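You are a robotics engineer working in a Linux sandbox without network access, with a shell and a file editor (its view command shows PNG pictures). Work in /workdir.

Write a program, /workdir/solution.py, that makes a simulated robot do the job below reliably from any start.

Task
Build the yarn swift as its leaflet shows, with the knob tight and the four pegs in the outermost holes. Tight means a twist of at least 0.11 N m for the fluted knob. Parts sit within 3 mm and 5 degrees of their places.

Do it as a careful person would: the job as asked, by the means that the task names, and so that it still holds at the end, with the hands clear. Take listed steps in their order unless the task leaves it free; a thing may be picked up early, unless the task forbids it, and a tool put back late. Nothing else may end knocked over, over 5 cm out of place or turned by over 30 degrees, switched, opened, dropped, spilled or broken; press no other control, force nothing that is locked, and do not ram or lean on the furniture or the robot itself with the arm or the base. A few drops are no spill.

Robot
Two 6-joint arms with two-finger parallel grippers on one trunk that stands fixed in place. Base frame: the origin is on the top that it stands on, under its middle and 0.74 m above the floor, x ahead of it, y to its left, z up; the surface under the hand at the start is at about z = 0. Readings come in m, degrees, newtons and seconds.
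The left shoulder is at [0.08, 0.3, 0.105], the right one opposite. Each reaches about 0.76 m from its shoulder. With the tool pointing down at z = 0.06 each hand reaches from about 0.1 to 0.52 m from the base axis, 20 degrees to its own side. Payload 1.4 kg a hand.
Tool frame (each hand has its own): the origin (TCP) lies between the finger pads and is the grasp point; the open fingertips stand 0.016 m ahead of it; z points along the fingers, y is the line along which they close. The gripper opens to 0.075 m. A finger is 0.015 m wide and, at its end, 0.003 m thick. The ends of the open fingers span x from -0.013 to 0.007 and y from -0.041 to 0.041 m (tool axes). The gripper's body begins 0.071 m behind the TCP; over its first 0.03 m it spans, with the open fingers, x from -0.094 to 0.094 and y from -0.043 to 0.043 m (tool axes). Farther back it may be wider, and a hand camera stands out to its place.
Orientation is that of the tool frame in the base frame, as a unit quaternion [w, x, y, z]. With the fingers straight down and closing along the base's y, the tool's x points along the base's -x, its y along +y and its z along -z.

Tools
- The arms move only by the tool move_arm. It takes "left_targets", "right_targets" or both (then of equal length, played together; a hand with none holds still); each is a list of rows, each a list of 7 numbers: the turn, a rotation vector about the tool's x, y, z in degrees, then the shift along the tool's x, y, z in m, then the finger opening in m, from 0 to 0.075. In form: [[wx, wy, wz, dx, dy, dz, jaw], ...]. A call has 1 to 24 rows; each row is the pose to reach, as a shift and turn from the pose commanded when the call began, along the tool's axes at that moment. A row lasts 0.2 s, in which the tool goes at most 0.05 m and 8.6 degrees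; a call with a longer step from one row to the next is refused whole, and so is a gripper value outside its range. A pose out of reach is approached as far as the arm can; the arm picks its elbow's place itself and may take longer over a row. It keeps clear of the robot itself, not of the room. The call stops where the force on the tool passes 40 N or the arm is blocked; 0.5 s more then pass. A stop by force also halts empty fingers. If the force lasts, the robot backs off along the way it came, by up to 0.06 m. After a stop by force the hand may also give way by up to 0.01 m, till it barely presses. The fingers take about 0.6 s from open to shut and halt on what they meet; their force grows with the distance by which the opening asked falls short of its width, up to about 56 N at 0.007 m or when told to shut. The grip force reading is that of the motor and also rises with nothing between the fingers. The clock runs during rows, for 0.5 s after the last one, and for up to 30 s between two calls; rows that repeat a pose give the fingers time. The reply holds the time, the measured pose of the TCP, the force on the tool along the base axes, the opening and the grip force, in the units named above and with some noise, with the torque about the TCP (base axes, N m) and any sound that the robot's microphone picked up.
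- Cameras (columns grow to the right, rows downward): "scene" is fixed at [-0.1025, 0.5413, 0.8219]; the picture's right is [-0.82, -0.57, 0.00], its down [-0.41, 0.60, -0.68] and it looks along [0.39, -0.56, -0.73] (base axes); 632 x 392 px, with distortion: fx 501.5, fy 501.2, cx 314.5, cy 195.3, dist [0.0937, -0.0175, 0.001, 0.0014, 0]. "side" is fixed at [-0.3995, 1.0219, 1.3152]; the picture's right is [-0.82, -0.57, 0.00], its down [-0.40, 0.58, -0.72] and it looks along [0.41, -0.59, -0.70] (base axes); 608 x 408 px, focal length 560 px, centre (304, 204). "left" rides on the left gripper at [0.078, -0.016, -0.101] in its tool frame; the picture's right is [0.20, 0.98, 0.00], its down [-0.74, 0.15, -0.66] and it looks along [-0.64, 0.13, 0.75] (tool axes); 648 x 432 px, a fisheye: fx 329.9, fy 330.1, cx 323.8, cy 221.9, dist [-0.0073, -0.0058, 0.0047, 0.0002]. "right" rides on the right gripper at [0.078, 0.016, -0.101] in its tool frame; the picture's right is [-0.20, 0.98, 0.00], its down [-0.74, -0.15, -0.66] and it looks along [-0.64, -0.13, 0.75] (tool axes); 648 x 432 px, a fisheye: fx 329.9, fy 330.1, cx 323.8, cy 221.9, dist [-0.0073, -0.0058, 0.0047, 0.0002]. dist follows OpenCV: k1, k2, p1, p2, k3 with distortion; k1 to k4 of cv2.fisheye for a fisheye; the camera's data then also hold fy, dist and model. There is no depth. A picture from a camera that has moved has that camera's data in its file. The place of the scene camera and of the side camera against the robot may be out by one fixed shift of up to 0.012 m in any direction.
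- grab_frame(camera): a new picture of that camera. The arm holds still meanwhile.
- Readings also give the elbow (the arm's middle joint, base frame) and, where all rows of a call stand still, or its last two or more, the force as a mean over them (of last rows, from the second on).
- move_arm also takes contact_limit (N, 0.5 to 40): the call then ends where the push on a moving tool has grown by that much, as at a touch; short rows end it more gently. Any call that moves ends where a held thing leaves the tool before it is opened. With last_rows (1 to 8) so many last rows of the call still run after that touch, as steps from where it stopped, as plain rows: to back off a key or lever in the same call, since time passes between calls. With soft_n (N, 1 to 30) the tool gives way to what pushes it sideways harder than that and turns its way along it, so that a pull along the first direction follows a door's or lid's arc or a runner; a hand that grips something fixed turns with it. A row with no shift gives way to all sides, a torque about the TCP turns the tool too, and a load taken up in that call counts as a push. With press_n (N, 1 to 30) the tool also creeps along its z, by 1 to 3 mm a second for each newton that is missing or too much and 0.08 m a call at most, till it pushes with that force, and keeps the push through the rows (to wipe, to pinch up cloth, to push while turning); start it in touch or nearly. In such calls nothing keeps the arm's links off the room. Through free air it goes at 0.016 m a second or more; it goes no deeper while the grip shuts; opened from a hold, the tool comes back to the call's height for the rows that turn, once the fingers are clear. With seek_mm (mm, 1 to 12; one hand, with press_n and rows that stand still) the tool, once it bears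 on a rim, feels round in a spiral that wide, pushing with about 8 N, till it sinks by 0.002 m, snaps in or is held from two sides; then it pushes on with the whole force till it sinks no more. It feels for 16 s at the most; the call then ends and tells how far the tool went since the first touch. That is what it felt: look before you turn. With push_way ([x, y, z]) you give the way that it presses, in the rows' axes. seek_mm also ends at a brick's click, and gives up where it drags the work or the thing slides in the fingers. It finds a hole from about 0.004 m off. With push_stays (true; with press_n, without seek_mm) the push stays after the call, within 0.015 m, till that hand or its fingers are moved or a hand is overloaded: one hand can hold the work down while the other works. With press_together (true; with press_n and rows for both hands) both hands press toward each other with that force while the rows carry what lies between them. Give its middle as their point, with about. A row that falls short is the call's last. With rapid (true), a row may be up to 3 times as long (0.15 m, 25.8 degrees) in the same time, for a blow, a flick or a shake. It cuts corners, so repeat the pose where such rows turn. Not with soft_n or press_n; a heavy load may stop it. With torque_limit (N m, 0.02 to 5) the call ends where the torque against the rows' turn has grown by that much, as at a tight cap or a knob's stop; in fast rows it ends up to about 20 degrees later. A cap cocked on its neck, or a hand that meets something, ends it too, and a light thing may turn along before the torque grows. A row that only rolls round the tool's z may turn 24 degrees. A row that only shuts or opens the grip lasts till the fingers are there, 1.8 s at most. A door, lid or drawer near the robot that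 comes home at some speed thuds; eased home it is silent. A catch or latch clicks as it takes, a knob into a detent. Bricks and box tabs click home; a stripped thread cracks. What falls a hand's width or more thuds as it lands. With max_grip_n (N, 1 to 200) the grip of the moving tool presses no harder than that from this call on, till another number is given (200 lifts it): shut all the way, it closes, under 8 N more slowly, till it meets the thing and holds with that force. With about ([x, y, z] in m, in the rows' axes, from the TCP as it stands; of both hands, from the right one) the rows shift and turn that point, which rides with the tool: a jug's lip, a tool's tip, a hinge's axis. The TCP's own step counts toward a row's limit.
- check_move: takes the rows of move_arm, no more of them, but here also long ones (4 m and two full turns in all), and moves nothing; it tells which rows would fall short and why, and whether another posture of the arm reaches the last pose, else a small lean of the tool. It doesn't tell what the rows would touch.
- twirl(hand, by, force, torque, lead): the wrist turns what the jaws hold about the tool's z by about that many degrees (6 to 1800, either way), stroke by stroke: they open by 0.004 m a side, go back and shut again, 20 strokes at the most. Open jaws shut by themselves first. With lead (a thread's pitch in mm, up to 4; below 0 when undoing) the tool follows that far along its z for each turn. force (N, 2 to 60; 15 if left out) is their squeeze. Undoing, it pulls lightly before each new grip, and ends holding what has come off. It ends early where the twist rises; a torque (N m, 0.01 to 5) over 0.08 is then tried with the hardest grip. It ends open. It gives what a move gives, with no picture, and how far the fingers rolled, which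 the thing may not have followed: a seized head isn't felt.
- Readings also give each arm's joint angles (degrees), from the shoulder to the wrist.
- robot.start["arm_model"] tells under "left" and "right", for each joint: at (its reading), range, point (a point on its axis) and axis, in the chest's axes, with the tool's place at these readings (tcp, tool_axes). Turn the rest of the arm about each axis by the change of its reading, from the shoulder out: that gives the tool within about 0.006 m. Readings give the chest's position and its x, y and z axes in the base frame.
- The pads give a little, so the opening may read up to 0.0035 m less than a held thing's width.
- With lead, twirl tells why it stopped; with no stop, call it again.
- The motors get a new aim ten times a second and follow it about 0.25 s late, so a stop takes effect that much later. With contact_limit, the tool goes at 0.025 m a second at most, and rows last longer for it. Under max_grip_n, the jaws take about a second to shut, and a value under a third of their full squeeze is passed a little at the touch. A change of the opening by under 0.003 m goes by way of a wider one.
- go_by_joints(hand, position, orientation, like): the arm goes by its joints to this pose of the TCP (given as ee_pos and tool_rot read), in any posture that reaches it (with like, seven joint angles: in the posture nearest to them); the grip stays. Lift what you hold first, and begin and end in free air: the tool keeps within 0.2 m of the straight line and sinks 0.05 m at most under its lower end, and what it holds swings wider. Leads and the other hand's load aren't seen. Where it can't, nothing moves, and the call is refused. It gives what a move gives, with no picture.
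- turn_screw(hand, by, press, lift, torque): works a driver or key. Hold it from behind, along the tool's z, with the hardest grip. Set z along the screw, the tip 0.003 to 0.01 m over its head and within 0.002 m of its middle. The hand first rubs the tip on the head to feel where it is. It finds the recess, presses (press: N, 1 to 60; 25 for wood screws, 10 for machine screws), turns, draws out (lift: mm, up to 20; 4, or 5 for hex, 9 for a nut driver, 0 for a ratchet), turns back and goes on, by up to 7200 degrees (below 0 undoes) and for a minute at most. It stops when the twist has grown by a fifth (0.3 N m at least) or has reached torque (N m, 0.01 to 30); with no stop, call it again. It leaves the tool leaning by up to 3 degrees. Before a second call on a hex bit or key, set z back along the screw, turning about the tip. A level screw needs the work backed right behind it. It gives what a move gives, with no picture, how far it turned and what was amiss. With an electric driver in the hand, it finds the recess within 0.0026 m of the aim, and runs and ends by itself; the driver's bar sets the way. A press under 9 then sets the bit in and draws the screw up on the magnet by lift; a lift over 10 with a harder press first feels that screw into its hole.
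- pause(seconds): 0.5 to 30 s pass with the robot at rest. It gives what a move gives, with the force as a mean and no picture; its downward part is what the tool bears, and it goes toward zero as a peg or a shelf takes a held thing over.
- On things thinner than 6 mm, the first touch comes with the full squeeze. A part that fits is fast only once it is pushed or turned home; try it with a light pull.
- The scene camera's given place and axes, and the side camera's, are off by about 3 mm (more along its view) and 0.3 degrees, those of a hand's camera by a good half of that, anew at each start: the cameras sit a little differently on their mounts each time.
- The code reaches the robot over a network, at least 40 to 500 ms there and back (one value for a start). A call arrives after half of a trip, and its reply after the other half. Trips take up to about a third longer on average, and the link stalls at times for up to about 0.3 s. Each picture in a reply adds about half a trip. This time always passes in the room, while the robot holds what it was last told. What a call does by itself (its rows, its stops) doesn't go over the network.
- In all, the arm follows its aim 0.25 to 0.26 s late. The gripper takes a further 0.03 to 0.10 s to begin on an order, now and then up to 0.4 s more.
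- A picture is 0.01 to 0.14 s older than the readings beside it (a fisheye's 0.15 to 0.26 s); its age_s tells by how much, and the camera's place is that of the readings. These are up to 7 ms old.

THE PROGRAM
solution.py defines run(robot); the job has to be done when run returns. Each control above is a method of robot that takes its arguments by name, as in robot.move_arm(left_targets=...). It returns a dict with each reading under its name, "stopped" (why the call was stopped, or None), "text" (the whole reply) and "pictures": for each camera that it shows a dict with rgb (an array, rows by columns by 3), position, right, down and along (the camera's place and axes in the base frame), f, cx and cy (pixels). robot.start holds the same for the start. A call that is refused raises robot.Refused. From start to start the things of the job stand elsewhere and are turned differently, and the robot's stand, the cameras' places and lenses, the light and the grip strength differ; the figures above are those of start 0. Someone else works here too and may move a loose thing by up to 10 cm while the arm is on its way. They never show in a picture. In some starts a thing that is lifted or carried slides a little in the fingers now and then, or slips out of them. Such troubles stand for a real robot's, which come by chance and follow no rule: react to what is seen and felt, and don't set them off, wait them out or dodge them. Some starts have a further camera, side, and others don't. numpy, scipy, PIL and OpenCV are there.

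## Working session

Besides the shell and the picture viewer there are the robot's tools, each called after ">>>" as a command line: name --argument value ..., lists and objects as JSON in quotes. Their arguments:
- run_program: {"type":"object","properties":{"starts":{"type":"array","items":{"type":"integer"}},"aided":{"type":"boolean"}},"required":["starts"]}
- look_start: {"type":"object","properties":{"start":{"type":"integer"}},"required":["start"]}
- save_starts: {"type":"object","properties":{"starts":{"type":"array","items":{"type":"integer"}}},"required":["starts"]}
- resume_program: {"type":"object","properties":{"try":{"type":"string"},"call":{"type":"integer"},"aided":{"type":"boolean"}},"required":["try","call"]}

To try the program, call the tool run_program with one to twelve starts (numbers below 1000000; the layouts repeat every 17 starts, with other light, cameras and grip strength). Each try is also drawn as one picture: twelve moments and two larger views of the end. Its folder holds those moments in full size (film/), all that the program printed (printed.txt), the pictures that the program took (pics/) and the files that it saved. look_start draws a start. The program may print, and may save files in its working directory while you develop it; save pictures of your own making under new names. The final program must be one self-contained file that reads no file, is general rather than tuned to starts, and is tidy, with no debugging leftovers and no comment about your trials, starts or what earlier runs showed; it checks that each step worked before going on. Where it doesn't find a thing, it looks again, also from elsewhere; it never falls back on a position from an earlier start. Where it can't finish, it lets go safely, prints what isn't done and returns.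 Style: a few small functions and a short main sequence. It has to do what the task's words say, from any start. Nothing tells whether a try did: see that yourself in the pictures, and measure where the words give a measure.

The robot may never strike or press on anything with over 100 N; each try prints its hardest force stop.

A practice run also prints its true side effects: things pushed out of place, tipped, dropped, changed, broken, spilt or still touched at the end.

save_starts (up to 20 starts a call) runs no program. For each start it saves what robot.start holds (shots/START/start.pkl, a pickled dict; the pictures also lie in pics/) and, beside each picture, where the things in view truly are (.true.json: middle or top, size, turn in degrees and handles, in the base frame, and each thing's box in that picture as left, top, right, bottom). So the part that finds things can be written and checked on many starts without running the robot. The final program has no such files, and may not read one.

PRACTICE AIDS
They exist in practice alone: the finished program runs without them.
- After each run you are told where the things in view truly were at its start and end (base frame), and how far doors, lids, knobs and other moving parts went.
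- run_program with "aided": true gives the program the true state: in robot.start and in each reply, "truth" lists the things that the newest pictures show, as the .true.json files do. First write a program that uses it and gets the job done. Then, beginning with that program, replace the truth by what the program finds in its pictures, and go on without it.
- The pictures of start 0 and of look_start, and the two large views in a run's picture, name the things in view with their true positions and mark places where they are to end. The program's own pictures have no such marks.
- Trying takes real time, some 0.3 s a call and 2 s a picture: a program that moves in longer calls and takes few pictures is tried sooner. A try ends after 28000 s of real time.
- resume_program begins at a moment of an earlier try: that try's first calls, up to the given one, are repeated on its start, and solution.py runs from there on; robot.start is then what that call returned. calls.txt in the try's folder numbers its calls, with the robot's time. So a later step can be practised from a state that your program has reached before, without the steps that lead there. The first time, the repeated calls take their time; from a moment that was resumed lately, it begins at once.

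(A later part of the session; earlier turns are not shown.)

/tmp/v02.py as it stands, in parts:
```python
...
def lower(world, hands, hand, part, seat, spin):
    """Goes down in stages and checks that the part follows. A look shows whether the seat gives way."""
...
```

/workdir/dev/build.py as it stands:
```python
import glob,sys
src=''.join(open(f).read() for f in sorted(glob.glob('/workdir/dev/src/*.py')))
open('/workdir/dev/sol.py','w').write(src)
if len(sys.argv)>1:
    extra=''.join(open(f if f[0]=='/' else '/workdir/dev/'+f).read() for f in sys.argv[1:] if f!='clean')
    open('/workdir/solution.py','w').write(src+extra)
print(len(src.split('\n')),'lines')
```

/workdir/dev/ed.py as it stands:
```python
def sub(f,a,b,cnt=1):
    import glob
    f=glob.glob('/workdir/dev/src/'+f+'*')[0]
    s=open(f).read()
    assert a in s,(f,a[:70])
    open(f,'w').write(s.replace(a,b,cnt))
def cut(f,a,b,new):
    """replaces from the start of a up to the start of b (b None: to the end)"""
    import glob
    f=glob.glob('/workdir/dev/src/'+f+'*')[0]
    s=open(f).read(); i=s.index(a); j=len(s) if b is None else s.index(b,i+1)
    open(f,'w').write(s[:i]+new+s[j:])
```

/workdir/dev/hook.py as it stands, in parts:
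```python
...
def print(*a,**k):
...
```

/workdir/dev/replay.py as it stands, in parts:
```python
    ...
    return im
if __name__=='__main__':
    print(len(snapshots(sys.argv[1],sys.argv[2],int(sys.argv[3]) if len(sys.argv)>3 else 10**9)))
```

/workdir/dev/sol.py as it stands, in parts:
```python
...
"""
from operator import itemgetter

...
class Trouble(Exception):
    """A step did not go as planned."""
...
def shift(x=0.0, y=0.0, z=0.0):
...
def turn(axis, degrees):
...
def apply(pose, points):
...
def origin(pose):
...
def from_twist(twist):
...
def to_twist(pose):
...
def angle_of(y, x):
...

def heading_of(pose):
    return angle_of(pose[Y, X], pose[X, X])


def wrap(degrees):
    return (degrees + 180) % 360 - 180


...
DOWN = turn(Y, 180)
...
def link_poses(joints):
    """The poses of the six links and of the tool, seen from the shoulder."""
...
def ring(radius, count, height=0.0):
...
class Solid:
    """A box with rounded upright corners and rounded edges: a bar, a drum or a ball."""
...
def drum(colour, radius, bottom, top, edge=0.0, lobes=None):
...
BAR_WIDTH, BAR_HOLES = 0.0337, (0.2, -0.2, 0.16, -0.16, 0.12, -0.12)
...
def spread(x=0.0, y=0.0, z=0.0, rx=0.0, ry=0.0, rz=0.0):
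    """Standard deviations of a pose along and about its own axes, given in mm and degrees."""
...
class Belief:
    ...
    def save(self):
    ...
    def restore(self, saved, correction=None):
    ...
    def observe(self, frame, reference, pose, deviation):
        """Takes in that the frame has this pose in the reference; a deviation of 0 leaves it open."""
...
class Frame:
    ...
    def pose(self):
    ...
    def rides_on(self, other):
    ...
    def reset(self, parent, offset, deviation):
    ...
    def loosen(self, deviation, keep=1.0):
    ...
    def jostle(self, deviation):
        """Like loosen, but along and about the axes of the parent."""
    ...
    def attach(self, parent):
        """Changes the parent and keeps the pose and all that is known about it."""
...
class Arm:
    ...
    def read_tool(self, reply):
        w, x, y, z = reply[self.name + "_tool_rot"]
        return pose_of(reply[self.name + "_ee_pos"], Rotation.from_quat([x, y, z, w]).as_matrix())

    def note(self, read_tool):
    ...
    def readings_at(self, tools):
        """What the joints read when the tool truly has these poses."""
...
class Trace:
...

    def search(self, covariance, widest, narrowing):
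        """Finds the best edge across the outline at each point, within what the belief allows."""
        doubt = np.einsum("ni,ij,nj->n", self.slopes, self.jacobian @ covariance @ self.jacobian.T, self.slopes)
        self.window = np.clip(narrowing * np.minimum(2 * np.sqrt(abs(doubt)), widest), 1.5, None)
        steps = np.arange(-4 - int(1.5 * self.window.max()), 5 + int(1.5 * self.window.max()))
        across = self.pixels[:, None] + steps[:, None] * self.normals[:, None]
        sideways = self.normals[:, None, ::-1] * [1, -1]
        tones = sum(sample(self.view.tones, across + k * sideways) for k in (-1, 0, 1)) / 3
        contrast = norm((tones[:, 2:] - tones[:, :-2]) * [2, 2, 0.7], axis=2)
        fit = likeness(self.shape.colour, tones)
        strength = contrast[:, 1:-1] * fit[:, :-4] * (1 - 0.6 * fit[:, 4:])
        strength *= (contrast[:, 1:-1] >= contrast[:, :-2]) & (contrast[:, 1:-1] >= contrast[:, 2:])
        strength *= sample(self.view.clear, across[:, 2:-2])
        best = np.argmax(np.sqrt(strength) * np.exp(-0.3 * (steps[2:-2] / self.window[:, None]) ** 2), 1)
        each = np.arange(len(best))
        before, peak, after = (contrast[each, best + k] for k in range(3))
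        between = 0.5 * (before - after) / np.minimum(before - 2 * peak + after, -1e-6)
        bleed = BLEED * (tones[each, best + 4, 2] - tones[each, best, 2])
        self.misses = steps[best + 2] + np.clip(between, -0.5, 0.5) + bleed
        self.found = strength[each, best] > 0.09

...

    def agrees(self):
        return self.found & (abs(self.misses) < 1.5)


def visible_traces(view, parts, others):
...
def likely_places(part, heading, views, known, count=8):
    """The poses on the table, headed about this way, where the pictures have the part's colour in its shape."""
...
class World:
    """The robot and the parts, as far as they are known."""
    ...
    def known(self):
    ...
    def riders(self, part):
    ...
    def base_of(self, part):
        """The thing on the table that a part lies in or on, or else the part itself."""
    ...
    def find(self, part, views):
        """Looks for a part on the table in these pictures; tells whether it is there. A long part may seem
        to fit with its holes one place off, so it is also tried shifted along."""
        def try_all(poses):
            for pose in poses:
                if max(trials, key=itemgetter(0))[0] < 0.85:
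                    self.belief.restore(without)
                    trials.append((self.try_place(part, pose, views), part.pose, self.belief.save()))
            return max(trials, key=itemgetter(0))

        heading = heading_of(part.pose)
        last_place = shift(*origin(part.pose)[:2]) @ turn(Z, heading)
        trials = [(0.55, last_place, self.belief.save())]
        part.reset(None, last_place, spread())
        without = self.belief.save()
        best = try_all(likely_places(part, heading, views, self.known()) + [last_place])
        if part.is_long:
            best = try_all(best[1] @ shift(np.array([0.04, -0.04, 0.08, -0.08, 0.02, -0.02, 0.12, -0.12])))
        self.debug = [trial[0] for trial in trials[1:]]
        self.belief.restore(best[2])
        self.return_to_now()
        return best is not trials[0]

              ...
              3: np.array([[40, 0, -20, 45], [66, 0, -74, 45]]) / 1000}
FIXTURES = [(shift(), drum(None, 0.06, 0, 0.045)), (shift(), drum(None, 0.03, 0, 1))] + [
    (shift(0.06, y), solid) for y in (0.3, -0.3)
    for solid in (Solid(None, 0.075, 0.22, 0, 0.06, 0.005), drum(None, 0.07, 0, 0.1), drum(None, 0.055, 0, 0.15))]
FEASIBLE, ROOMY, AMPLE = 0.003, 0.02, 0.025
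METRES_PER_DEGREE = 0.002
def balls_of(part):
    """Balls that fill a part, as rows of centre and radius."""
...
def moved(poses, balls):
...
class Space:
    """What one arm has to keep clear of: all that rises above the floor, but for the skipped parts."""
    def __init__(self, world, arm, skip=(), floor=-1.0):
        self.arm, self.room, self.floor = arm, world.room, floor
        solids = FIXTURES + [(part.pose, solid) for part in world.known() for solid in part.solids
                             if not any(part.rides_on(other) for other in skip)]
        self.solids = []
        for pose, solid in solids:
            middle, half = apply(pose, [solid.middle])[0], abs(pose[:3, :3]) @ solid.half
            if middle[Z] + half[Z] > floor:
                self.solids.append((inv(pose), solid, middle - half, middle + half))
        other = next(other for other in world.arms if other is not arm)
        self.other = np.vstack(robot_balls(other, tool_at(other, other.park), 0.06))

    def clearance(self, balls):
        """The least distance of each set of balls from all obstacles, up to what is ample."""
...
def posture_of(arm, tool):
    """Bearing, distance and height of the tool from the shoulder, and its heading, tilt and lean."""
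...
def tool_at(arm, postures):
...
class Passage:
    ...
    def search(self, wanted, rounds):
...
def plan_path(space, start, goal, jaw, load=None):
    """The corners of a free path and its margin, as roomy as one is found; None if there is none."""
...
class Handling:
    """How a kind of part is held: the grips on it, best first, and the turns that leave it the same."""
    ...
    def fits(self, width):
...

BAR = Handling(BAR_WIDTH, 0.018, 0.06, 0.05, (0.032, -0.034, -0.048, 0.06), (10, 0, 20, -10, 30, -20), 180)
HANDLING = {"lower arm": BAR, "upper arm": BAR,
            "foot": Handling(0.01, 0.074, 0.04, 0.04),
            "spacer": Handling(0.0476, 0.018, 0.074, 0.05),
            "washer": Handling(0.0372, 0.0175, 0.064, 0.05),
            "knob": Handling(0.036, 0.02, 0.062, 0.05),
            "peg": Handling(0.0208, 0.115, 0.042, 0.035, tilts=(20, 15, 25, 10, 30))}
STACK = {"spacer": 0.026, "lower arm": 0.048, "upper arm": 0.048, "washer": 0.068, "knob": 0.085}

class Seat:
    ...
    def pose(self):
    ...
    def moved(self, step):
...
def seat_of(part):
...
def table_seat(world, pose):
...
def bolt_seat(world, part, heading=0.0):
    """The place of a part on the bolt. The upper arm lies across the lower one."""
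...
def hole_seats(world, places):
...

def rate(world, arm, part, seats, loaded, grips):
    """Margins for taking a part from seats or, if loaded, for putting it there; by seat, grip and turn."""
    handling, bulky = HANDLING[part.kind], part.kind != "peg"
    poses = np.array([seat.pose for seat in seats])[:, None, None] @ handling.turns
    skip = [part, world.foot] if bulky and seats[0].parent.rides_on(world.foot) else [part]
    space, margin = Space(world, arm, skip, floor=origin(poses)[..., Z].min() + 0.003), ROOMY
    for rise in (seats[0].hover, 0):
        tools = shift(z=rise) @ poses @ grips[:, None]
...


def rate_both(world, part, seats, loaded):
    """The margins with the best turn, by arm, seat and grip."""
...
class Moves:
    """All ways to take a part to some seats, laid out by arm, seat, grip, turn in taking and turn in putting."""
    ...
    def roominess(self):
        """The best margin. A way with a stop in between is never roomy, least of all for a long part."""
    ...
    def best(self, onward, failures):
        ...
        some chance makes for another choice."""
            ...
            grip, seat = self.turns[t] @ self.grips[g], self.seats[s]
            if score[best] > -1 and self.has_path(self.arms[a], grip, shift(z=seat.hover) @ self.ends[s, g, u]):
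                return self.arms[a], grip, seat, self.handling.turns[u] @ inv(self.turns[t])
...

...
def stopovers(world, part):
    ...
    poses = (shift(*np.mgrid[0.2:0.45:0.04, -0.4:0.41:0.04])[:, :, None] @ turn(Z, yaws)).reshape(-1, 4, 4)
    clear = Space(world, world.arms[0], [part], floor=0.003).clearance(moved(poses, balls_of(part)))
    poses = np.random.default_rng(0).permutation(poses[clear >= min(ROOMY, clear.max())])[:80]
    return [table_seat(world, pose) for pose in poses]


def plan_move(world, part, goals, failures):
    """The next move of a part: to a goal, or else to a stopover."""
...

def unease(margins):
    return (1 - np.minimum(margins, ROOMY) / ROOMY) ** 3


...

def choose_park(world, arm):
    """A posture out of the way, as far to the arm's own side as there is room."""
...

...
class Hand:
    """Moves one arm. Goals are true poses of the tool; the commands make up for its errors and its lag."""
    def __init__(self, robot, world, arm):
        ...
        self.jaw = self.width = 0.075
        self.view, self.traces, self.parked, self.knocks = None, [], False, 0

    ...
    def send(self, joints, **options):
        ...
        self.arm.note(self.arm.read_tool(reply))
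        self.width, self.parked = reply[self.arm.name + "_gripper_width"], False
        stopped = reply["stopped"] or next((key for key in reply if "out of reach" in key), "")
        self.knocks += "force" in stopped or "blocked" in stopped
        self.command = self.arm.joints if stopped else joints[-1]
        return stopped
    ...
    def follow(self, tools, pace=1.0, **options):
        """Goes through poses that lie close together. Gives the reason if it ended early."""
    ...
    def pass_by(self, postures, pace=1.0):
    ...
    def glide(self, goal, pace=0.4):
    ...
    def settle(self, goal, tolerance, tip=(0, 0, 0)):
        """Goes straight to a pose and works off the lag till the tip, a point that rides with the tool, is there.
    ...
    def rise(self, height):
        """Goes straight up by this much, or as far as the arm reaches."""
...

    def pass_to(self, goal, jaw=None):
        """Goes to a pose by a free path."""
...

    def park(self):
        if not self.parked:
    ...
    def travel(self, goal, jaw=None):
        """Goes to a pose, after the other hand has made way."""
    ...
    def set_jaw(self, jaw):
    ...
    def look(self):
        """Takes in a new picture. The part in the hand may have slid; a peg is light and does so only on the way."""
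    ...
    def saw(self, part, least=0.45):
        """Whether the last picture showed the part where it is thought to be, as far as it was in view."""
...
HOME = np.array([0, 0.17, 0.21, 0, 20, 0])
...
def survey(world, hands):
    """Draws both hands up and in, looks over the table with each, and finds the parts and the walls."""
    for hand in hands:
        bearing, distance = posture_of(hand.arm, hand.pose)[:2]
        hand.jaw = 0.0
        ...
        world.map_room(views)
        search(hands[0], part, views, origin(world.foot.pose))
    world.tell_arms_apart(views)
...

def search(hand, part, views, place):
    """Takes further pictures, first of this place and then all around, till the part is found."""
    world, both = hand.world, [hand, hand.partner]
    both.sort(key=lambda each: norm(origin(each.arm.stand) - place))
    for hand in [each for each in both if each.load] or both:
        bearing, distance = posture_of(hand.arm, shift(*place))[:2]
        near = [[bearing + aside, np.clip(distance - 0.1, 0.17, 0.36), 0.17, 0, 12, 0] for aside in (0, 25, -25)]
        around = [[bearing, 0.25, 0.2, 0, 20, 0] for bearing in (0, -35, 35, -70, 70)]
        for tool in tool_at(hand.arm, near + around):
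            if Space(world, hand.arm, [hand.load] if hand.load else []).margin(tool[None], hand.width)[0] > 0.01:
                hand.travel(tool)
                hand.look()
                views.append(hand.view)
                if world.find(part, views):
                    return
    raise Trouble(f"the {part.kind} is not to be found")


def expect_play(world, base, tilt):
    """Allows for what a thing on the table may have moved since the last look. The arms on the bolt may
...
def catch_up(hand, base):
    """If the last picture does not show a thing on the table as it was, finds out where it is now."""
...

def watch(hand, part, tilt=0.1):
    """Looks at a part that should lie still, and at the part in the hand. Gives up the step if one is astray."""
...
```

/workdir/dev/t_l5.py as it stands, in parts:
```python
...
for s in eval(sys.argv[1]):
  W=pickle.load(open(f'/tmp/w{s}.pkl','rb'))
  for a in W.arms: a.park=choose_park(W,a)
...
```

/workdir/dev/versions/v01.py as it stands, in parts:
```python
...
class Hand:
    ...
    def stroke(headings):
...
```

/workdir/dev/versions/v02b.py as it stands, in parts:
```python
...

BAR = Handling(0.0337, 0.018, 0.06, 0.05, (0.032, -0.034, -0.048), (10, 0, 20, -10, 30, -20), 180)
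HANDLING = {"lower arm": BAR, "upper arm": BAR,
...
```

View /tmp/s.png

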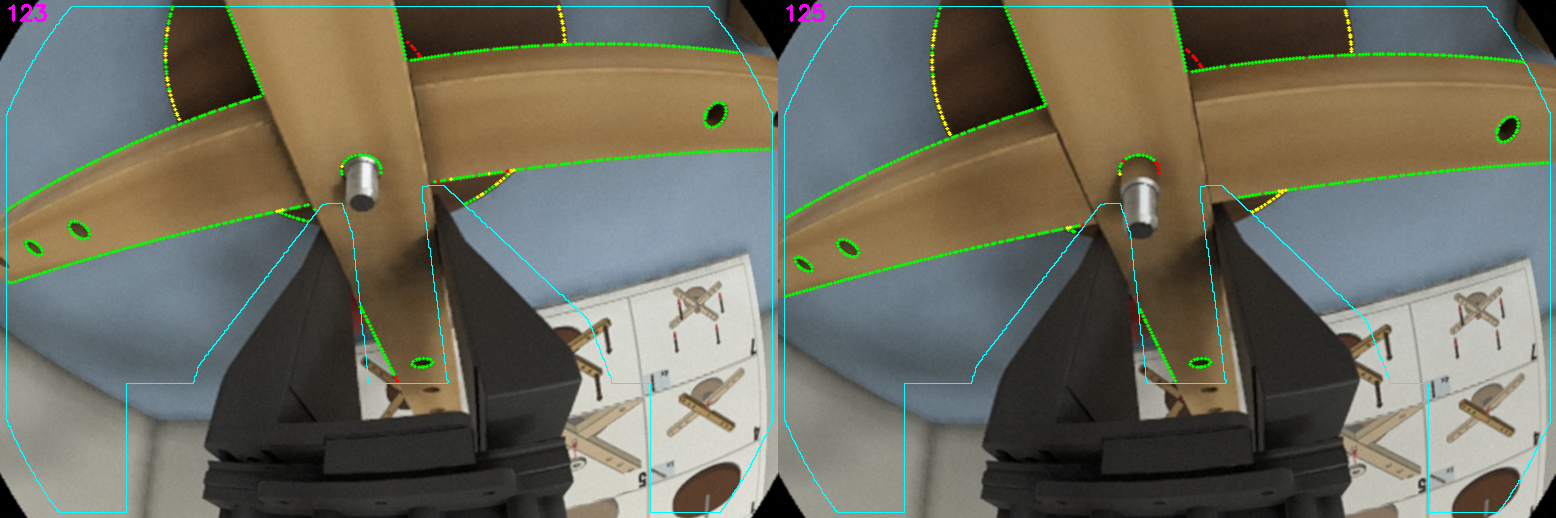

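```bash
cd /workdir/dev; cat > /tmp/e1.py <<'E'
from ed import *
# geometry
sub('10','''def heading_of(pose):
    return angle_of(pose[Y, X], pose[X, X])
''','''def heading_of(pose):
    return angle_of(pose[..., Y, X], pose[..., X, X])


def laid_flat(pose):
    return shift(*origin(pose)[:2]) @ turn(Z, heading_of(pose))
''')
# vision
sub('30','''    def agrees(self):
        return self.found & (abs(self.misses) < 1.5)
''','''    def agrees(self):
        """Which points lie on an edge. The round, shadowed rim of the foot is less sharp than the others."""
        return self.found & (abs(self.misses) < (2.6 if self.part.kind == "foot" else 1.5))
''')
sub('40','''        heading = heading_of(part.pose)
        last_place = shift(*origin(part.pose)[:2]) @ turn(Z, heading)
''','''        last_place = laid_flat(part.pose)
''')
sub('40','likely_places(part, heading, views, self.known()) + [last_place]','likely_places(part, heading_of(last_place), views, self.known()) + [last_place]')
# plan
cut('50','FIXTURES = ','FEASIBLE,','''TRUNK = [drum(None, 0.06, 0, 0.045), drum(None, 0.03, 0, 1)]
ARM_BASE = [Solid(None, 0.075, 0.22, 0.034, 0.06, 0.005), drum(None, 0.07, 0, 0.1), drum(None, 0.055, 0, 0.15)]
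''')
sub('50','''        solids = FIXTURES + [(part.pose, solid) for part in world.known() for solid in part.solids
                             if not any(part.rides_on(other) for other in skip)]
''','''        solids = [(shift(), solid) for solid in TRUNK]
        solids += [(laid_flat(each.base.pose), solid) for each in world.arms for solid in ARM_BASE]
        solids += [(part.pose, solid) for part in world.known() for solid in part.solids
                   if not any(part.rides_on(other) for other in skip)]
''')
sub('50','(0.032, -0.034, -0.048, 0.06)','(0.032, -0.034, -0.048)')
sub('50','''STACK = {''','''BAR_ANYWHERE = Handling(BAR_WIDTH, 0.018, 0.06, 0.05, (0.06, -0.06, 0.1, -0.1, 0.15, -0.15), step=180)
BOLT_END = Handling(0.008, 0.095, 0.04, 0.03, tilts=(10, 0, 20))
TIGHT_KNOB = Handling(0.036, 0.0975, 0.062, 0.04, tilts=(10, 0, 20))
STACK = {''')
sub('50','''def rate(world, arm''','''def pegs_to_do(world):
    """The pegs that are not yet in an outermost hole, and the holes that are left."""
    holes = hole_seats(world, BAR_HOLES[:2])
    inside = np.array([[norm(origin(peg.pose - hole.pose)) < 0.005 for hole in holes] for peg in world.pegs])
    return list(compress(world.pegs, ~inside.any(1))), list(compress(holes, ~inside.any(0)))


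def rate(world, arm''')
sub('10','from operator import itemgetter','from itertools import compress\nfrom operator import itemgetter')
cut('50','def unease(','def choose_park','''def slides(start, ends):
    """Poses along the straight ways on the table from one pose to others, by share of the way and by end."""
    shares = np.linspace(0, 1, 9)[:, None]
    steps = shift(*np.moveaxis(shares[..., None] * origin(ends - start), -1, 0))
    return steps @ start @ turn(Z, shares * wrap(heading_of(ends) - heading_of(start)))


def room_for(world, part, poses):
    """The clearance that a thing, with all that is on it, has in these poses."""
    balls = np.vstack([moved(inv(part.pose) @ rider.pose, balls_of(rider)) for rider in world.riders(part)])
    return Space(world, world.arms[0], [part], floor=0.003).clearance(moved(poses, balls))


def plan_drag(world, part, end):
    """The margin, arm, handling and grip for sliding a bar, or the foot with the arms on it, to a pose."""
    handling = BAR_ANYWHERE if part.is_long else TIGHT_KNOB if world.knob.rides_on(part) else BOLT_END
    way = slides(part.pose, end[None])
    tools = np.vstack([shift(z=handling.lift) @ way[[0, -1]], way])[:, None] @ handling.turns[:, None] @ handling.grips
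    margins = np.array([Space(world, arm, [part], floor=0.003).margin(tools, handling.opening).min(0)
                        for arm in world.arms])
    a, t, g = best = np.unravel_index(np.argmax(np.minimum(margins, ROOMY) - handling.dislike), margins.shape)
    margin = min(margins[best], room_for(world, part, way[2:]).min())
    return margin, world.arms[a], handling, handling.turns[t] @ handling.grips[g]


def ease_of_lifting(world, bar, poses):
    taking = rate_both(world, bar, [table_seat(world, pose) for pose in poses], False).max((0, 2))
    return np.minimum(taking, room_for(world, bar, shift(z=0.035) @ poses))


def choose_pull(world, bar):
    """A pose nearby to which a bar can be slid, and from which it is easy to lift."""
    x, y, yaw = np.random.default_rng(0).normal(size=(3, 1000))
    ends = bar.pose @ shift(0.05 * x, 0.04 * y) @ turn(Z, 10 * yaw)
    cost = 0.001 * norm([x, y, yaw], axis=0)
    room = np.minimum(room_for(world, bar, slides(bar.pose, ends)[2::2]).min(0) + 0.006,
                      room_for(world, bar, shift(z=0.035) @ ends))
    tried = np.argsort(cost - np.minimum(room, ROOMY))[:40]
    sliding = np.array([plan_drag(world, bar, end)[0] for end in ends[tried]])
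    score = np.minimum(sliding + 0.006, ease_of_lifting(world, bar, ends[tried])) - cost[tried]
    return ends[tried[np.argmax(score)]]


def unease(margins):
    return (1 - np.minimum(margins, ROOMY) / ROOMY) ** 3


def stands_at(world, site):
    """Whether the foot need not be moved for this site. Its heading counts once the lower arm is on it."""
    step = to_twist(inv(world.foot.pose) @ site)
    return norm(step[:2]) < 0.01 and (abs(step[5]) < 2 or not world.lower.rides_on(world.foot))


def site_unease(world, site):
    """How cramped the steps that are left will be, if the foot has this pose and the lower arm is laid along it."""
    saved, foot, margins = world.belief.save(), world.foot, []
    if not stands_at(world, site):
        margins.append(plan_drag(world, foot, site)[0] if world.lower.rides_on(foot)
                       else Moves(world, foot, [table_seat(world, site)]).roominess())
        if margins[0] < FEASIBLE:
            return np.inf
    foot.offset = site
    for part in (world.spacer, world.lower, world.upper, world.washer, world.knob):
        if not part.rides_on(foot):
            seat = bolt_seat(world, part, heading_of(site))
            margins.append(Moves(world, part, [seat]).roominess())
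            part.parent, part.offset = seat.parent, seat.offset
    direct, putting = rate_pegs(world, *pegs_to_do(world))
    margins += list(np.maximum(np.sort(direct, axis=0)[-2:][0], np.minimum(putting, 2 * FEASIBLE)))
    world.belief.restore(saved)
    world.margins = margins
    return unease(np.array(margins)).sum()


def rate_pegs(world, pegs, holes):
    """The margins for taking each peg straight to each hole, and those for each hole as such."""
    taking = np.hstack([rate_both(world, peg, [seat_of(peg)], False) for peg in pegs])
    putting = rate_both(world, pegs[0], holes, True)
    return np.minimum(taking[:, :, None], putting[:, None]).max((0, 3)), putting.max((0, 2))


def guess_unease(world, sites):
    """A quick measure of how cramped the cross is on these sites, and how far from the shoulders."""
    spin = heading_of(world.lower.offset) * world.lower.rides_on(world.foot)
    sites = sites @ turn(Z, spin)
    cross = np.vstack(moved(shift(z=0.048) @ turn(Z, [0, 90]), balls_of(world.lower)))[::3]
    balls = moved(sites, np.vstack([cross, balls_of(world.foot)[:21]]))
    room = Space(world, world.arms[0], [world.foot, world.spacer], floor=0.003).clearance(balls)
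    for part in (world.washer, world.knob):
        if not part.rides_on(world.foot):
            room = np.minimum(room, norm(balls[..., :2] - origin(part.pose)[:2], axis=-1).min(-1) - 0.025)
    points = apply(sites, [[0, 0, 0], [0.2, 0, 0], [-0.2, 0, 0], [0, 0.2, 0], [0, -0.2, 0]])
    reach = np.min([norm(points[..., :2] - origin(arm.stand)[:2], axis=-1) for arm in world.arms], 0)
    return unease(room) + unease([0.45, 0.505, 0.505, 0.505, 0.505] - reach).sum(-1)


def choose_site(world):
    """The pose of the foot in which the cross fits in and all can be reached. The foot stays where it is
    if that leaves enough room. Held by the knob, it is only turned clockwise."""
    steps, turns = np.mgrid[-10:11, -10:11].reshape(2, -1).T * 0.015, np.arange(-90, 90, 5)
    sites = shift(*steps.T)[:, None] @ laid_flat(world.foot.pose) @ turn(Z, turns)
    way = norm(steps, axis=1)[:, None]
    cost = np.tile(0.15 * (way > 0) + 2 * way + 0.1 * (way > 0.046), len(turns))
    if world.lower.rides_on(world.foot):
        cost = 0.6 * (way + abs(turns) > 0) + 2 * way + 0.002 * abs(turns)
        cost[:, turns > 0] += 100 * world.knob.rides_on(world.foot)
    guess, best = np.tile(guess_unease(world, sites[:, :18]), 2) + cost, (np.inf, world.foot.pose)
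    for _ in range(60):
        k, h = np.unravel_index(np.argmin(guess), guess.shape)
        if best[0] < guess[k, h] + 0.05:
            break
        best = min(best, (site_unease(world, sites[k, h]) + cost[k, h], sites[k, h]), key=itemgetter(0))
        guess[np.ix_(norm(steps - steps[k], axis=1) < 0.025, abs(wrap(2 * (turns - turns[h]))) < 15)] += 0.05
        guess[k, h] = np.inf
    world.debug = best[0], _
    return best[1]


''')
sub('50','''    clear = Space(world, world.arms[0], [part], floor=0.003).clearance(moved(poses, balls_of(part)))
''','''    clear = room_for(world, part, poses)
''')
# motion
sub('60','self.view, self.traces, self.parked, self.knocks = None, [], False, 0','self.view, self.traces, self.parked = None, [], False')
sub('60','''        self.knocks += "force" in stopped or "blocked" in stopped
''','')
cut('60','    def pass_to(','    def park(','''    def has_room_at(self, tool):
        load = self.load and moved(tool @ self.load.offset, balls_of(self.load))
        return Space(self.world, self.arm, [self.load]).margin(tool[None], self.width, load)[0] > 0.01

    def pass_to(self, goal, jaw=None):
        """Goes to a pose by a free path."""
        part = self.load
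        if part is None:
            self.jaw, self.bias = self.jaw if jaw is None else jaw, np.zeros(6)
        path = plan_path(Space(self.world, self.arm, [part]), self.pose, goal, self.width if part else self.jaw,
                         part and moved(part.offset, balls_of(part)))
        if path is None:
            raise Trouble(f"the {self.arm.name} arm finds no free path")
        corners, margin = path
        self.pass_by(corners, (0.6 if part else 1) * margin / ROOMY)

''')
cut('60','def search(','def expect_play','''def search(hand, part, views, place):
    """Takes further pictures, first of this place and then all around, till the part is found.
    A hand that carries something begins with steps up and aside."""
    both = sorted([hand, hand.partner], key=lambda each: norm(origin(each.arm.stand) - place))
    for hand in [hand] if hand.load else both:
        bearing, distance = posture_of(hand.arm, shift(*place))[:2]
        near = [[bearing + aside, np.clip(distance - 0.1, 0.17, 0.36), 0.17, 0, 12, 0] for aside in (0, 25, -25)]
        around = [[bearing, 0.25, 0.2, 0, 20, 0] for bearing in (0, -35, 35, -70, 70)]
        steps = list(shift(*ring(0.06, 6, 0.06)[[0, 3, 1, 4, 2, 5]].T) @ hand.pose) if hand.load else []
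        for tool in filter(hand.has_room_at, steps + list(tool_at(hand.arm, near + around))):
            hand.travel(tool)
            hand.look()
            views.append(hand.view)
            if hand.world.find(part, views):
                return
    raise Trouble(f"the {part.kind} is not to be found")


''')
sub('60','def expect_play(world, base, tilt):','def expect_play(world, base, tilt=0.1):')
cut('60','def watch(',None,'''def check_hold(hand):
    if (load := hand.load) and not (HANDLING[load.kind].fits(hand.width) and hand.saw(load)):
        raise Trouble(f"the {load.kind} does not lie well in the hand")


def watch(hand, part):
    """Looks at a part that should lie still, and at the part in the hand. Gives up the step if one is astray."""
    base, before = hand.world.base_of(part), part.pose
    expect_play(hand.world, base)
    hand.look()
    catch_up(hand, base)
    change = to_twist(inv(before) @ part.pose)
    if norm(change[:3]) > 0.02 or abs(change[5]) > 6 and part.kind.endswith("arm"):
        raise Trouble(f"the {part.kind} is not where it was")
    check_hold(hand)
''')
E
python /tmp/e1.py; cat > src/70_job.py <<'E'


# ---------------------------------------------------------------- taking and putting

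def grasp(hand, part, grip, handling):
    hand.travel(shift(z=handling.lift) @ part.pose @ grip, handling.opening)
    for height, tolerance in ((0.025, 0.003), (0, 0.001)):
        watch(hand, part)
        hand.settle(shift(z=height) @ part.pose @ grip, tolerance)
    hand.set_jaw(0.0)
    if not handling.fits(hand.width):
        raise Trouble(f"the grip on the {part.kind} is {1000 * hand.width:.0f} mm wide")


def release(hand, opening, rise):
    """Takes the strain off the arm, opens the fingers and goes up."""
    hand.glide(hand.pose)
    hand.bias = np.zeros(6)
    hand.set_jaw(opening)
    hand.rise(rise)


def pick(hand, part, grip):
    world, handling, tool = hand.world, HANDLING[part.kind], hand.arm.tool
    grasp(hand, part, grip, handling)
    raised = shift(z=handling.lift) @ part.pose @ grip
    part.attach(tool)
    part.jostle(spread(0.7, 2, 0.5, 1, 1, 2))
    part.loosen(spread(rz=15 * (part is world.knob)))
    world.belief.observe(tool, part, grip, spread(0, 0.3, 0, 0.5 * (part.kind != "peg"), 0, 0.5 * (handling is BAR)))
    hand.settle(raised, 0.004)
    hand.look()
    check_hold(hand)


def tool_above(part, seat, height):
    """The pose of the tool that holds a part this high above a seat."""
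    return shift(z=height) @ seat.pose @ inv(part.offset)


def offset_from(seat, part):
    return origin(inv(seat.pose) @ part.pose)


def align(hand, part, seat, tolerance):
    """Looks and corrects, till the part is just above the entry of its seat."""
    for k in range(5):
        watch(hand, seat.parent)
        miss = norm(offset_from(seat, part)[:2])
        above = 0.006 if miss < 0.01 else 0.012
        hand.settle(tool_above(part, seat, seat.entry + above), tolerance, origin(part.offset))
        if k and miss < 0.001 + 2 * tolerance:
            return
    raise Trouble(f"the {part.kind} does not come in line with its place")


def lower_to(hand, goal, seat, tilt=0.1):
    """Lowers the part in the hand, and sees how high above its seat it has stayed."""
    hand.glide(goal, 0.25)
    expect_play(hand.world, hand.world.base_of(seat.parent), tilt)
    hand.look()
    check_hold(hand)
    return offset_from(seat, hand.load)[Z]


def wiggle(seed):
    """Small shifts and rocking turns about a point in a part, which swell and fade."""
    time = np.linspace(0, 2 * np.pi, 25)
    phases = np.random.default_rng(seed).uniform(0, 2 * np.pi, (5, 1))
    x, y, yaw, roll, pitch = np.sin(np.outer([2.3, 1.7, 2.5, 1, 1.3], time) + phases) * np.sin(time / 2) ** 0.4
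    rocking = turn(Z, 3 * yaw) @ turn(X, 3 * roll) @ turn(Y, 3 * pitch)
    return shift(0.006 * x, 0.006 * y, 0.015) @ rocking @ shift(z=-0.015)


def slide_down(hand, part, seat):
    """Lowers a part stroke by stroke. Where it catches, the hand wiggles it."""
    height, catches = offset_from(seat, part)[Z], 0
    while catches < 9:
        before, aim = height, height - 0.014 if height > 0.017 else -0.003
        height = lower_to(hand, tool_above(part, seat, aim), seat)
        if aim < 0 and height < 0.0035:
            return
        if height > before - 0.004:
            hand.follow(tool_above(part, seat.moved(wiggle(catches)), max(height - 0.008, -0.003)), 0.3)
            height, catches = offset_from(seat, part)[Z], catches + 1
    raise Trouble(f"the {part.kind} does not go down")


def plug_in(hand, peg, seat):
    """Sets a peg in its hole. If it stands on the rim instead, the touch shows how far off the aim was."""
    aim = seat
    for _ in range(3):
        align(hand, peg, aim, 0.0005)
        if (lower_to(hand, tool_above(peg, aim, 0.006), seat, tilt=2) < 0.011
                and lower_to(hand, shift(z=-0.008) @ hand.pose, seat, tilt=2) < 0.0055):
            return
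        hand.world.belief.observe(peg, seat.parent, seat.offset @ shift(z=seat.entry), spread(z=0.5))
        aim = aim.moved(shift(*np.clip(-0.6 * offset_from(seat, peg)[:2], -0.002, 0.002)))
        hand.rise(0.025)
    raise Trouble("the peg does not find its hole")


def put(hand, part, seat):
    hand.travel(tool_above(part, seat, seat.hover))
    if seat.parent is hand.world.table:
        hand.glide(tool_above(part, seat, -0.003), 0.2)
    elif part.kind == "peg":
        plug_in(hand, part, seat)
    else:
        align(hand, part, seat, 0.001)
        slide_down(hand, part, seat)
    release(hand, HANDLING[part.kind].opening, seat.hover)
    check_seat(hand, part, seat)


def check_seat(hand, part, seat):
    """Sees that a part which was let go sits in its place."""
    world, on_table = hand.world, seat.parent is hand.world.table
    part.reset(seat.parent, seat.offset, world.LYING if on_table else spread(0.5, 0.5, 3, 1.5, 1.5, 3))
    expect_play(world, world.base_of(part))
    hand.look()
    miss = to_twist(inv(seat.offset) @ part.offset)
    if not hand.saw(part, 0.3) or miss[Z] > 0.003 or norm(miss[3:5]) > 6:
        raise Trouble(f"the {part.kind} does not sit in its place")
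    if not on_table:
        world.belief.observe(part, seat.parent, seat.offset, spread(0.3, 0.3, 0.3, 1, 1))


def recover(hand, part, top):
    """After a failed step the hand rises to this height; if it has lost the part, it looks for it."""
    handling = HANDLING[part.kind]
    held = hand.load is part and handling.fits(hand.width)
    lost = not held and (hand.load is part or hand.jaw == 0 and hand.width < 0.002 and part.kind != "peg")
    if lost:
        part.reset(None, part.pose, spread())
    if not held:
        hand.set_jaw(handling.opening)
    if top > origin(hand.pose)[Z]:
        hand.rise(top - origin(hand.pose)[Z])
    expect_play(hand.world, hand.world.foot)
    if lost:
        search(hand, part, [], origin(part.pose))


def bring(world, hands, part, goals):
    """Takes a part to one of these seats, by way of a stopover if need be; with no seats, puts it down."""
    failures = in_this_grip = 0
    for _ in range(20):
        arm, grip, seat, spin = plan_move(world, part, goals if in_this_grip < 3 else [], failures)
        hand, taking = hands[arm], part.parent is not arm.tool
        start = seat_of(part) if taking else seat.moved(spin)
        top = origin(start.pose @ grip)[Z] + start.hover + 0.01
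        try:
            if taking:
                pick(hand, part, grip)
            else:
                put(hand, part, start)
                if seat in goals or not goals:
                    return
        except Trouble as trouble:
            print(f"Trying again, because {trouble}.")
            failures, in_this_grip = failures + 1, in_this_grip + 1
            recover(hand, part, top)
        in_this_grip *= hand.load is part
        if failures > 8:
            break
    raise Trouble(f"the {part.kind} could not be put in its place")


def drag(world, hands, part, end):
    """Slides a thing along the table to a pose. The hand bears most of the weight of the heavy foot."""
    margin, arm, handling, grip = plan_drag(world, part, end)
    if margin < 0:
        raise Trouble(f"there is no room to slide the {part.kind}")
    hand, relief = hands[arm], 0.018 if part is world.foot else 0.004
    try:
        grasp(hand, part, grip, handling)
        hand.follow(shift(z=relief) @ slides(part.pose, end[None])[:, 0] @ grip, 0.2)
        part.reset(world.table, laid_flat(hand.pose @ inv(grip)), world.LYING)
    finally:
        release(hand, handling.opening, handling.lift)
    watch(hand, part)


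# ---------------------------------------------------------------- the steps of the leaflet

def make_room(world, hands):
    """Pulls out an arm that is hard to lift, and moves the foot if it is cramped. Gives the foot's site."""
    for bar in (world.lower, world.upper):
        if bar.parent is world.table and ease_of_lifting(world, bar, bar.pose[None]) < FEASIBLE:
            drag(world, hands, bar, choose_pull(world, bar))
    site = choose_site(world)
    if not stands_at(world, site):
        if world.lower.rides_on(world.foot):
            drag(world, hands, world.foot, site)
        else:
            bring(world, hands, world.foot, [table_seat(world, site)])
    return site


def stack(world, hands, part):
    site = make_room(world, hands)
    bring(world, hands, part, [bolt_seat(world, part, heading_of(site))])


PITCH, KNOB_SEATED, KNOB_OPENING = 0.00125, 0.0775, 0.058
WRIST_GIVE, FIRM_TWIST = 5.7, 0.4  # degrees for each N m, and N m


def plan_stroke(world):
    """The arm, the grip and the headings of the longest roomy stroke that turns the knob clockwise."""
    headings, best = np.arange(360, -360, -5), (0,)
    for arm in world.arms:
        space = Space(world, arm, [world.foot], floor=0.07)
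        for tilt in (5, 10, 0, 15, 20, 25):
            grip = shift(z=0.1) @ turn(Y, -tilt) @ DOWN
            tools = shift(*origin(world.foot.pose)) @ turn(Z, headings) @ grip
            margins = np.minimum(space.margin(tools, 0.06), space.margin(shift(z=0.03) @ tools, 0.06))
            for degrees in (180, 120, 60):
                windows = np.lib.stride_tricks.sliding_window_view(margins, degrees // 5 + 1).min(1)
                score = min(windows.max(), 0.012) * (1 + degrees / 180)
                if score > best[0]:
                    best = score, arm, grip, headings[np.argmax(windows):][:degrees // 5 + 1]
    if best[0] < FEASIBLE:
        raise Trouble("no hand can turn the knob")
    return best[1:]


def turn_knob(hand, grip, headings):
    """One stroke and back. Gives the twist at its end, as told by the lag of the soft wrist."""
    knob = hand.world.knob

    def tools(headings):
        return shift(*origin(knob.pose)[:2]) @ turn(Z, headings) @ grip

    def heading():
        return headings[0] + 20 - (headings[0] + 20 - heading_of(hand.pose @ inv(grip))) % 360

    watch(hand, knob)
    hand.settle(tools(headings[0]), 0.0015)
    hand.set_jaw(0.0)
    if not HANDLING["knob"].fits(hand.width):
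        raise Trouble("the knob is not in the hand")
    begin = heading()
    if hand.follow(tools(headings), 0.8, torque_limit=0.2):
        hand.follow(tools([heading() - 5]), 0.3)
    twist, turned = (hand.command - hand.bias - hand.arm.joints)[5] / WRIST_GIVE, heading() - begin
    knob.offset = knob.offset @ turn(Z, turned) @ shift(z=PITCH * turned / 360)
    knob.loosen(spread(0.1, 0.1, 0.5, 0, 0, 10))
    hand.set_jaw(KNOB_OPENING)
    if twist < FIRM_TWIST:
        hand.follow(tools(np.r_[heading(), headings[headings > heading()][::-1]]))
    return twist


def tighten_knob(world, hands):
    """Turns the knob down stroke by stroke, till it sits on the washer and takes a firm twist."""
    for _ in range(4):
        if not world.knob.rides_on(world.foot):
            stack(world, hands, world.knob)
        arm, grip, headings = plan_stroke(world)
        hand = hands[arm]
        try:
            hand.travel(shift(*origin(world.knob.pose)[:2], 0.03) @ turn(Z, headings[0]) @ grip, KNOB_OPENING)
            for _ in range(3000 // (headings[0] - headings[-1])):
                if turn_knob(hand, grip, headings) >= FIRM_TWIST:
                    hand.rise(0.03)
                    watch(hand, world.knob)
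                    if origin(world.knob.offset)[Z] > KNOB_SEATED + 0.003:
                        raise Trouble("the knob sticks before it is down")
                    return
        except Trouble as trouble:
            print(f"Trying again, because {trouble}.")
            recover(hand, world.knob, 0.13)
    raise Trouble("the knob does not get tight")


def set_pegs(world, hands):
    """Fills the outermost holes, sharing out the pegs so that the moves are roomy."""
    for _ in pegs_to_do(world)[0]:
        make_room(world, hands)
        pegs, holes = pegs_to_do(world)
        direct, _ = rate_pegs(world, pegs, holes)
        rows, columns = linear_sum_assignment(unease(np.maximum(direct, 0)))
        k = np.argmax(direct[rows, columns])
        bring(world, hands, pegs[rows[k]], [holes[columns[k]]])
    if pegs_to_do(world)[0]:
        raise Trouble("a peg is not in its hole")


def put_down(world, hands):
    for hand in hands.values():
        if hand.load:
            bring(world, hands, hand.load, [])


def attempt(world, hands, step):
    """Does a step. If it fails and no part is lost, it is begun anew with empty hands."""
    for tries_left in (2, 1, 0):
        try:
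            return step(world, hands)
        except Trouble as trouble:
            if not tries_left or len(world.known()) < len(world.parts):
                raise
            print(f"Beginning the step anew, because {trouble}.")
            put_down(world, hands)


def let_go(world, hands):
    """Puts down what a hand still holds and takes both hands away."""
    for action in [lambda: put_down(world, hands)] + [hand.park for hand in hands.values()]:
        try:
            action()
        except (Trouble, hands[world.arms[0]].robot.Refused) as trouble:
            print(f"The hands are not clear, because {trouble}.")


STEPS = {"finding the parts": survey,
         "the spacer": lambda world, hands: stack(world, hands, world.spacer),
         "the lower arm": lambda world, hands: stack(world, hands, world.lower),
         "the upper arm": lambda world, hands: stack(world, hands, world.upper),
         "the washer": lambda world, hands: stack(world, hands, world.washer),
         "the knob": tighten_knob,
         "the pegs": set_pegs}


def run(robot):
    world, left_to_do = World(robot.start), list(STEPS)
    hands = {arm: Hand(robot, world, arm) for arm in world.arms}
    left, right = hands.values()
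    left.partner, right.partner = right, left
    try:
        while left_to_do:
            attempt(world, hands, STEPS[left_to_do[0]])
            del left_to_do[0]
        print("The yarn swift is built.")
    except (Trouble, robot.Refused) as trouble:
        print(f"Stopped, because {trouble}. Not done: {', '.join(left_to_do)}.")
    let_go(world, hands)
E
python - <<'E'
from ed import *
sub('60','''    for hand in hands:
        bearing''','''    for hand in hands.values():
        bearing''')
sub('60','''    for hand in hands:
        for posture''','''    for hand in hands.values():
        for posture''')
sub('60','search(hands[0], part','search(hand, part')
E
python build.py; grep -n "rides_on" src/20*
```

```text
1818 lines
60:    def rides_on(self, other):
61:        return self is other or (self.parent is not None and self.parent.rides_on(other))Traceback (most recent call last):
  File "/tmp/e1.py", line 1, in <module>
    from ed import *
ModuleNotFoundError: No module named 'ed'
```

```bash
cd /workdir/dev; export OMP_NUM_THREADS=1 OPENBLAS_NUM_THREADS=1; PYTHONPATH=. python /tmp/e1.py; python build.py; cat > t_dry.py <<'E'
"""kinematic dry run: no pictures, perfect execution. usage: t_dry.py "layouts" [seed: the foot or a part gets moved]"""
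import sys; sys.path.insert(0,'/workdir/dev')
from off import *
import sol, inspect
class Mock:
    class Refused(Exception): pass
    def __init__(s,W): s.W=W; s.cmd={}; s.calls=0; s.rows=0; s.start=None; s.width=0.03
    def move_arm(s,left_targets=None,right_targets=None,**kw):
        n='left' if left_targets else 'right'; rows=left_targets or right_targets; assert len(rows)<=24
        P=[np.eye(4)]+[from_twist(np.roll(r[:6],3)) for r in rows]
        for a,b in zip(P,P[1:]):
            t=to_twist(inv(a)@b); assert norm(t[:3])<=0.05 and norm(t[3:])<=8.6,t
        T=s.cmd[n]=s.cmd[n]@P[-1]; s.calls+=1; s.rows+=len(rows); q=Rotation.from_matrix(T[:3,:3]).as_quat()
        return {n+'_ee_pos':origin(T),n+'_tool_rot':[q[3],*q[:3]],n+'_gripper_width':rows[-1][6] or s.width,'stopped':None}
ORIG={k:getattr(sol,k) for k in ('plan_path','grasp','drag','choose_site','put','watch','turn_knob')}
def shove(W,part,rng):
    for _ in range(300):
        d=rng.uniform(0.03,0.1); a=rng.uniform(0,6.28); pose=shift(d*np.cos(a),d*np.sin(a))@laid_flat(part.pose)@turn(Z,rng.uniform(-30,30))
        reach=min(norm(origin(pose)[:2]-origin(x.stand)[:2]) for x in W.arms)
        if room_for(W,part,pose[None])[0]>0.005 and 0.13<reach<0.5: part.offset=pose; return '%s shoved %d'%(part.kind,1000*d)
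def dry(W,seed=None):
    R=Mock(W); hands={}
    for a in W.arms:
        a.park=np.array([0,0.17,0.2,0,30,0]); a.note(a.stand@link_poses(a.readings_at(tool_at(a,HOME)))[-1]); R.cmd[a.name]=a.latest; hands[a]=Hand(R,W,a)
    sol.Hand.look=lambda self:None; l,r=hands.values(); l.partner,r.partner=r,l
    log=[]; rng=np.random.default_rng(seed); event=[None if seed is None else rng.choice(['spacer','lower arm','upper arm','upper arm','washer','knob','peg'])]
    def pp(space,start,goal,jaw,load=None):
        t=time.time(); r=ORIG['plan_path'](space,start,goal,jaw,load)
        if r is None: log.append('NOPATH(%.0fs)'%(time.time()-t))
        elif r[1]<0.02 and not any(f.function=='has_path' for f in inspect.stack(0)): log.append('%s%d'%('L' if load is not None else 'e',1000*r[1]))
        return r
    def gr(hand,part,grip,h): R.width=h.width-0.0005; log.append(hand.arm.name[0].upper()+':'+part.kind[:3]); return ORIG['grasp'](hand,part,grip,h)
    def dr(W,hands,part,end):
        t=to_twist(inv(part.pose)@end); log.append('DRAG[%d %d %d m%d]'%(1000*t[0],1000*t[1],t[5],1000*plan_drag(W,part,end)[0])); return ORIG['drag'](W,hands,part,end)
    def cs(W):
        t=time.time(); s=ORIG['choose_site'](W); log.append('|%.2f/%d%s'%(*W.debug,'' if stands_at(W,s) else ' mv%d'%(1000*norm(origin(s-W.foot.pose))))); return s
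    def put(hand,part,seat):
        if part.kind==event[0] and seat.parent.rides_on(W.foot):
            event[0]=None; hand.travel(tool_above(part,seat,seat.hover)); raise Trouble(shove(W,W.foot,rng))
        return ORIG['put'](hand,part,seat)
    def tk(hand,grip,h):
        W.knob.offset=shift(z=KNOB_SEATED); log.append('stroke%d'%(h[0]-h[-1])); return 1
    sol.plan_path,sol.grasp,sol.drag,sol.choose_site,sol.put,sol.turn_knob=pp,gr,dr,cs,put,tk
    sol.print=lambda t:log.append('<'+t.split('because ')[-1]+'>'); t0=time.time(); ok=True
    try:
        for name in list(STEPS)[1:]: attempt(W,hands,STEPS[name])
    except Trouble as e: log.append('FAILED '+str(e)); ok=False
    let_go(W,hands)
    return ok,' '.join(log)+' calls %d t %.0f'%(R.calls,time.time()-t0)
if __name__=='__main__':
    for s in eval(sys.argv[1]):
        print(s,dry(pickle.load(open(f'/tmp/w{s}.pkl','rb')),100*int(sys.argv[2])+s if len(sys.argv)>2 else None)[1],flush=True)
E
(timeout 570 python t_dry.py "[5,0,1,2,3,4,6,7]" > /tmp/d1.txt 2>&1 &  timeout 570 python t_dry.py "range(8,17)" > /tmp/d2.txt 2>&1; wait); cat /tmp/d1.txt /tmp/d2.txt
```

```text
1903 lines
5 DRAG[75 48 24 m-1] <there is no room to slide the lower arm.> DRAG[75 48 24 m-1] <there is no room to slide the lower arm.> DRAG[75 48 24 m-1] FAILED there is no room to slide the lower arm calls 2 t 7
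0 |0.12/2 R:spa |0.12/2 L:low |0.05/1 R:upp |0.05/1 R:was |0.00/1 R:kno stroke180 |0.00/1 R:peg |0.00/1 R:peg |0.00/1 L:peg |0.00/1 R:peg calls 135 t 20
1 |1.18/32 mv80 R:foo R:spa |0.57/6 R:low DRAG[-7 -9 -4 m25] R:upp |0.56/1 R:upp |0.49/1 R:was |0.46/1 R:kno stroke180 |0.01/1 R:peg |0.01/1 R:peg |0.56/1 R:peg |0.01/1 R:peg calls 149 t 37
2 |1.13/59 mv67 R:foo R:spa |0.75/59 L:low |0.75/3 R:upp |0.75/3 R:was |0.73/3 R:kno stroke180 |0.69/2 L:peg |0.69/2 L:peg |0.69/2 R:peg |0.00/1 R:peg calls 144 t 68
3 |0.39/28 mv15 R:foo L:spa |0.21/4 L:low |0.18/1 R:upp |0.18/1 L:was |0.13/1 L:kno stroke120 |0.13/1 L:peg |0.35/1 L:peg |0.69/1 L:peg |0.34/1 L:peg R:peg calls 156 t 35
4 |0.35/48 L:spa |0.35/48 L:low |0.35/1 L:upp |0.35/1 L:was |0.34/1 R:kno L:kno stroke180 |0.00/1 L:peg |0.00/1 L:peg |0.00/1 L:peg |0.00/1 L:peg calls 142 t 59
6 |0.73/59 mv67 R:foo L:spa |0.34/28 L:low DRAG[-11 -18 -6 m16] R:upp |0.34/1 R:upp |0.34/1 R:was |0.34/1 L:kno stroke120 |0.34/1 L:peg |0.34/1 L:peg |0.34/1 L:peg |0.34/1 <no hand can bring the peg to its place.> |0.34/1 <no hand can bring the peg to its place.> |0.34/1 FAILED no hand can bring the peg to its place calls 135 t 60
7 |0.38/58 R:spa |0.38/58 L:low |0.38/1 R:upp |0.38/1 R:was |0.34/1 R:kno stroke180 |0.34/1 L:peg |0.34/1 L:peg |0.34/1 L:peg |0.00/1 R:peg calls 134 t 72
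8 |0.02/3 R:spa |0.02/3 L:low |0.02/1 R:upp |0.02/1 L:was |0.01/1 R:kno stroke180 |0.01/1 L:peg |0.02/1 R:peg |0.04/1 L:peg |0.01/1 R:peg calls 139 t 21
9 |0.26/3 mv45 L:foo L:spa |0.02/1 L:low |0.02/1 L:upp |0.01/1 L:was |0.01/1 L:kno stroke180 |0.00/1 L:peg |0.00/1 L:peg |0.00/1 L:peg |0.00/1 L:peg calls 138 t 16
10 |0.66/59 mv45 R:foo R:spa |0.42/24 L:low |0.42/1 R:upp |0.42/1 L:was |0.40/1 R:kno stroke120 |0.40/1 L:peg |0.41/1 L:peg |0.40/1 L:peg |0.34/1 L:peg R:peg calls 160 t 50
11 |0.25/13 mv33 L:foo R:spa |0.00/1 L:low DRAG[-7 -9 -4 m25] R:upp |0.00/1 R:upp |0.00/1 R:was |0.00/1 R:kno stroke180 |0.00/1 L:peg |0.00/1 L:peg |0.00/1 R:peg |0.00/1 L:peg calls 156 t 26
12 |1.81/59 mv87 R:foo <no hand can bring the spacer to its place.> |1.39/59 <no hand can bring the spacer to its place.> |1.39/59 FAILED no hand can bring the spacer to its place calls 12 t 87
13 |0.97/59 mv42 R:foo R:spa |0.74/59 L:low R:low |0.01/1 R:upp |0.01/1 R:was |0.00/1 R:kno stroke180 |0.00/1 R:peg |0.00/1 R:peg |0.00/1 R:peg |0.00/1 R:peg calls 152 t 75
14 |0.00/1 R:spa |0.00/1 L:low |0.00/1 R:upp |0.00/1 R:was |0.00/1 R:kno stroke180 |0.00/1 R:peg |0.00/1 R:peg |0.00/1 L:peg |0.02/1 R:peg calls 135 t 23
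15 |0.01/2 L:spa |0.01/2 L:low |0.01/1 R:upp |0.01/1 L:was |0.01/1 L:kno stroke180 |0.01/1 L:peg L13 |0.01/1 L:peg |0.01/1 L:peg |0.01/1 L:peg calls 135 t 31
16 DRAG[31 0 0 m14] R:upp |0.61/22 mv117 R:foo R:spa |0.12/2 L:low |0.12/1 R:upp |0.11/1 R:was |0.00/1 R:kno stroke180 |0.00/1 L:peg |0.00/1 L:peg |0.00/1 R:peg |0.00/1 R:peg calls 155 t 36
```

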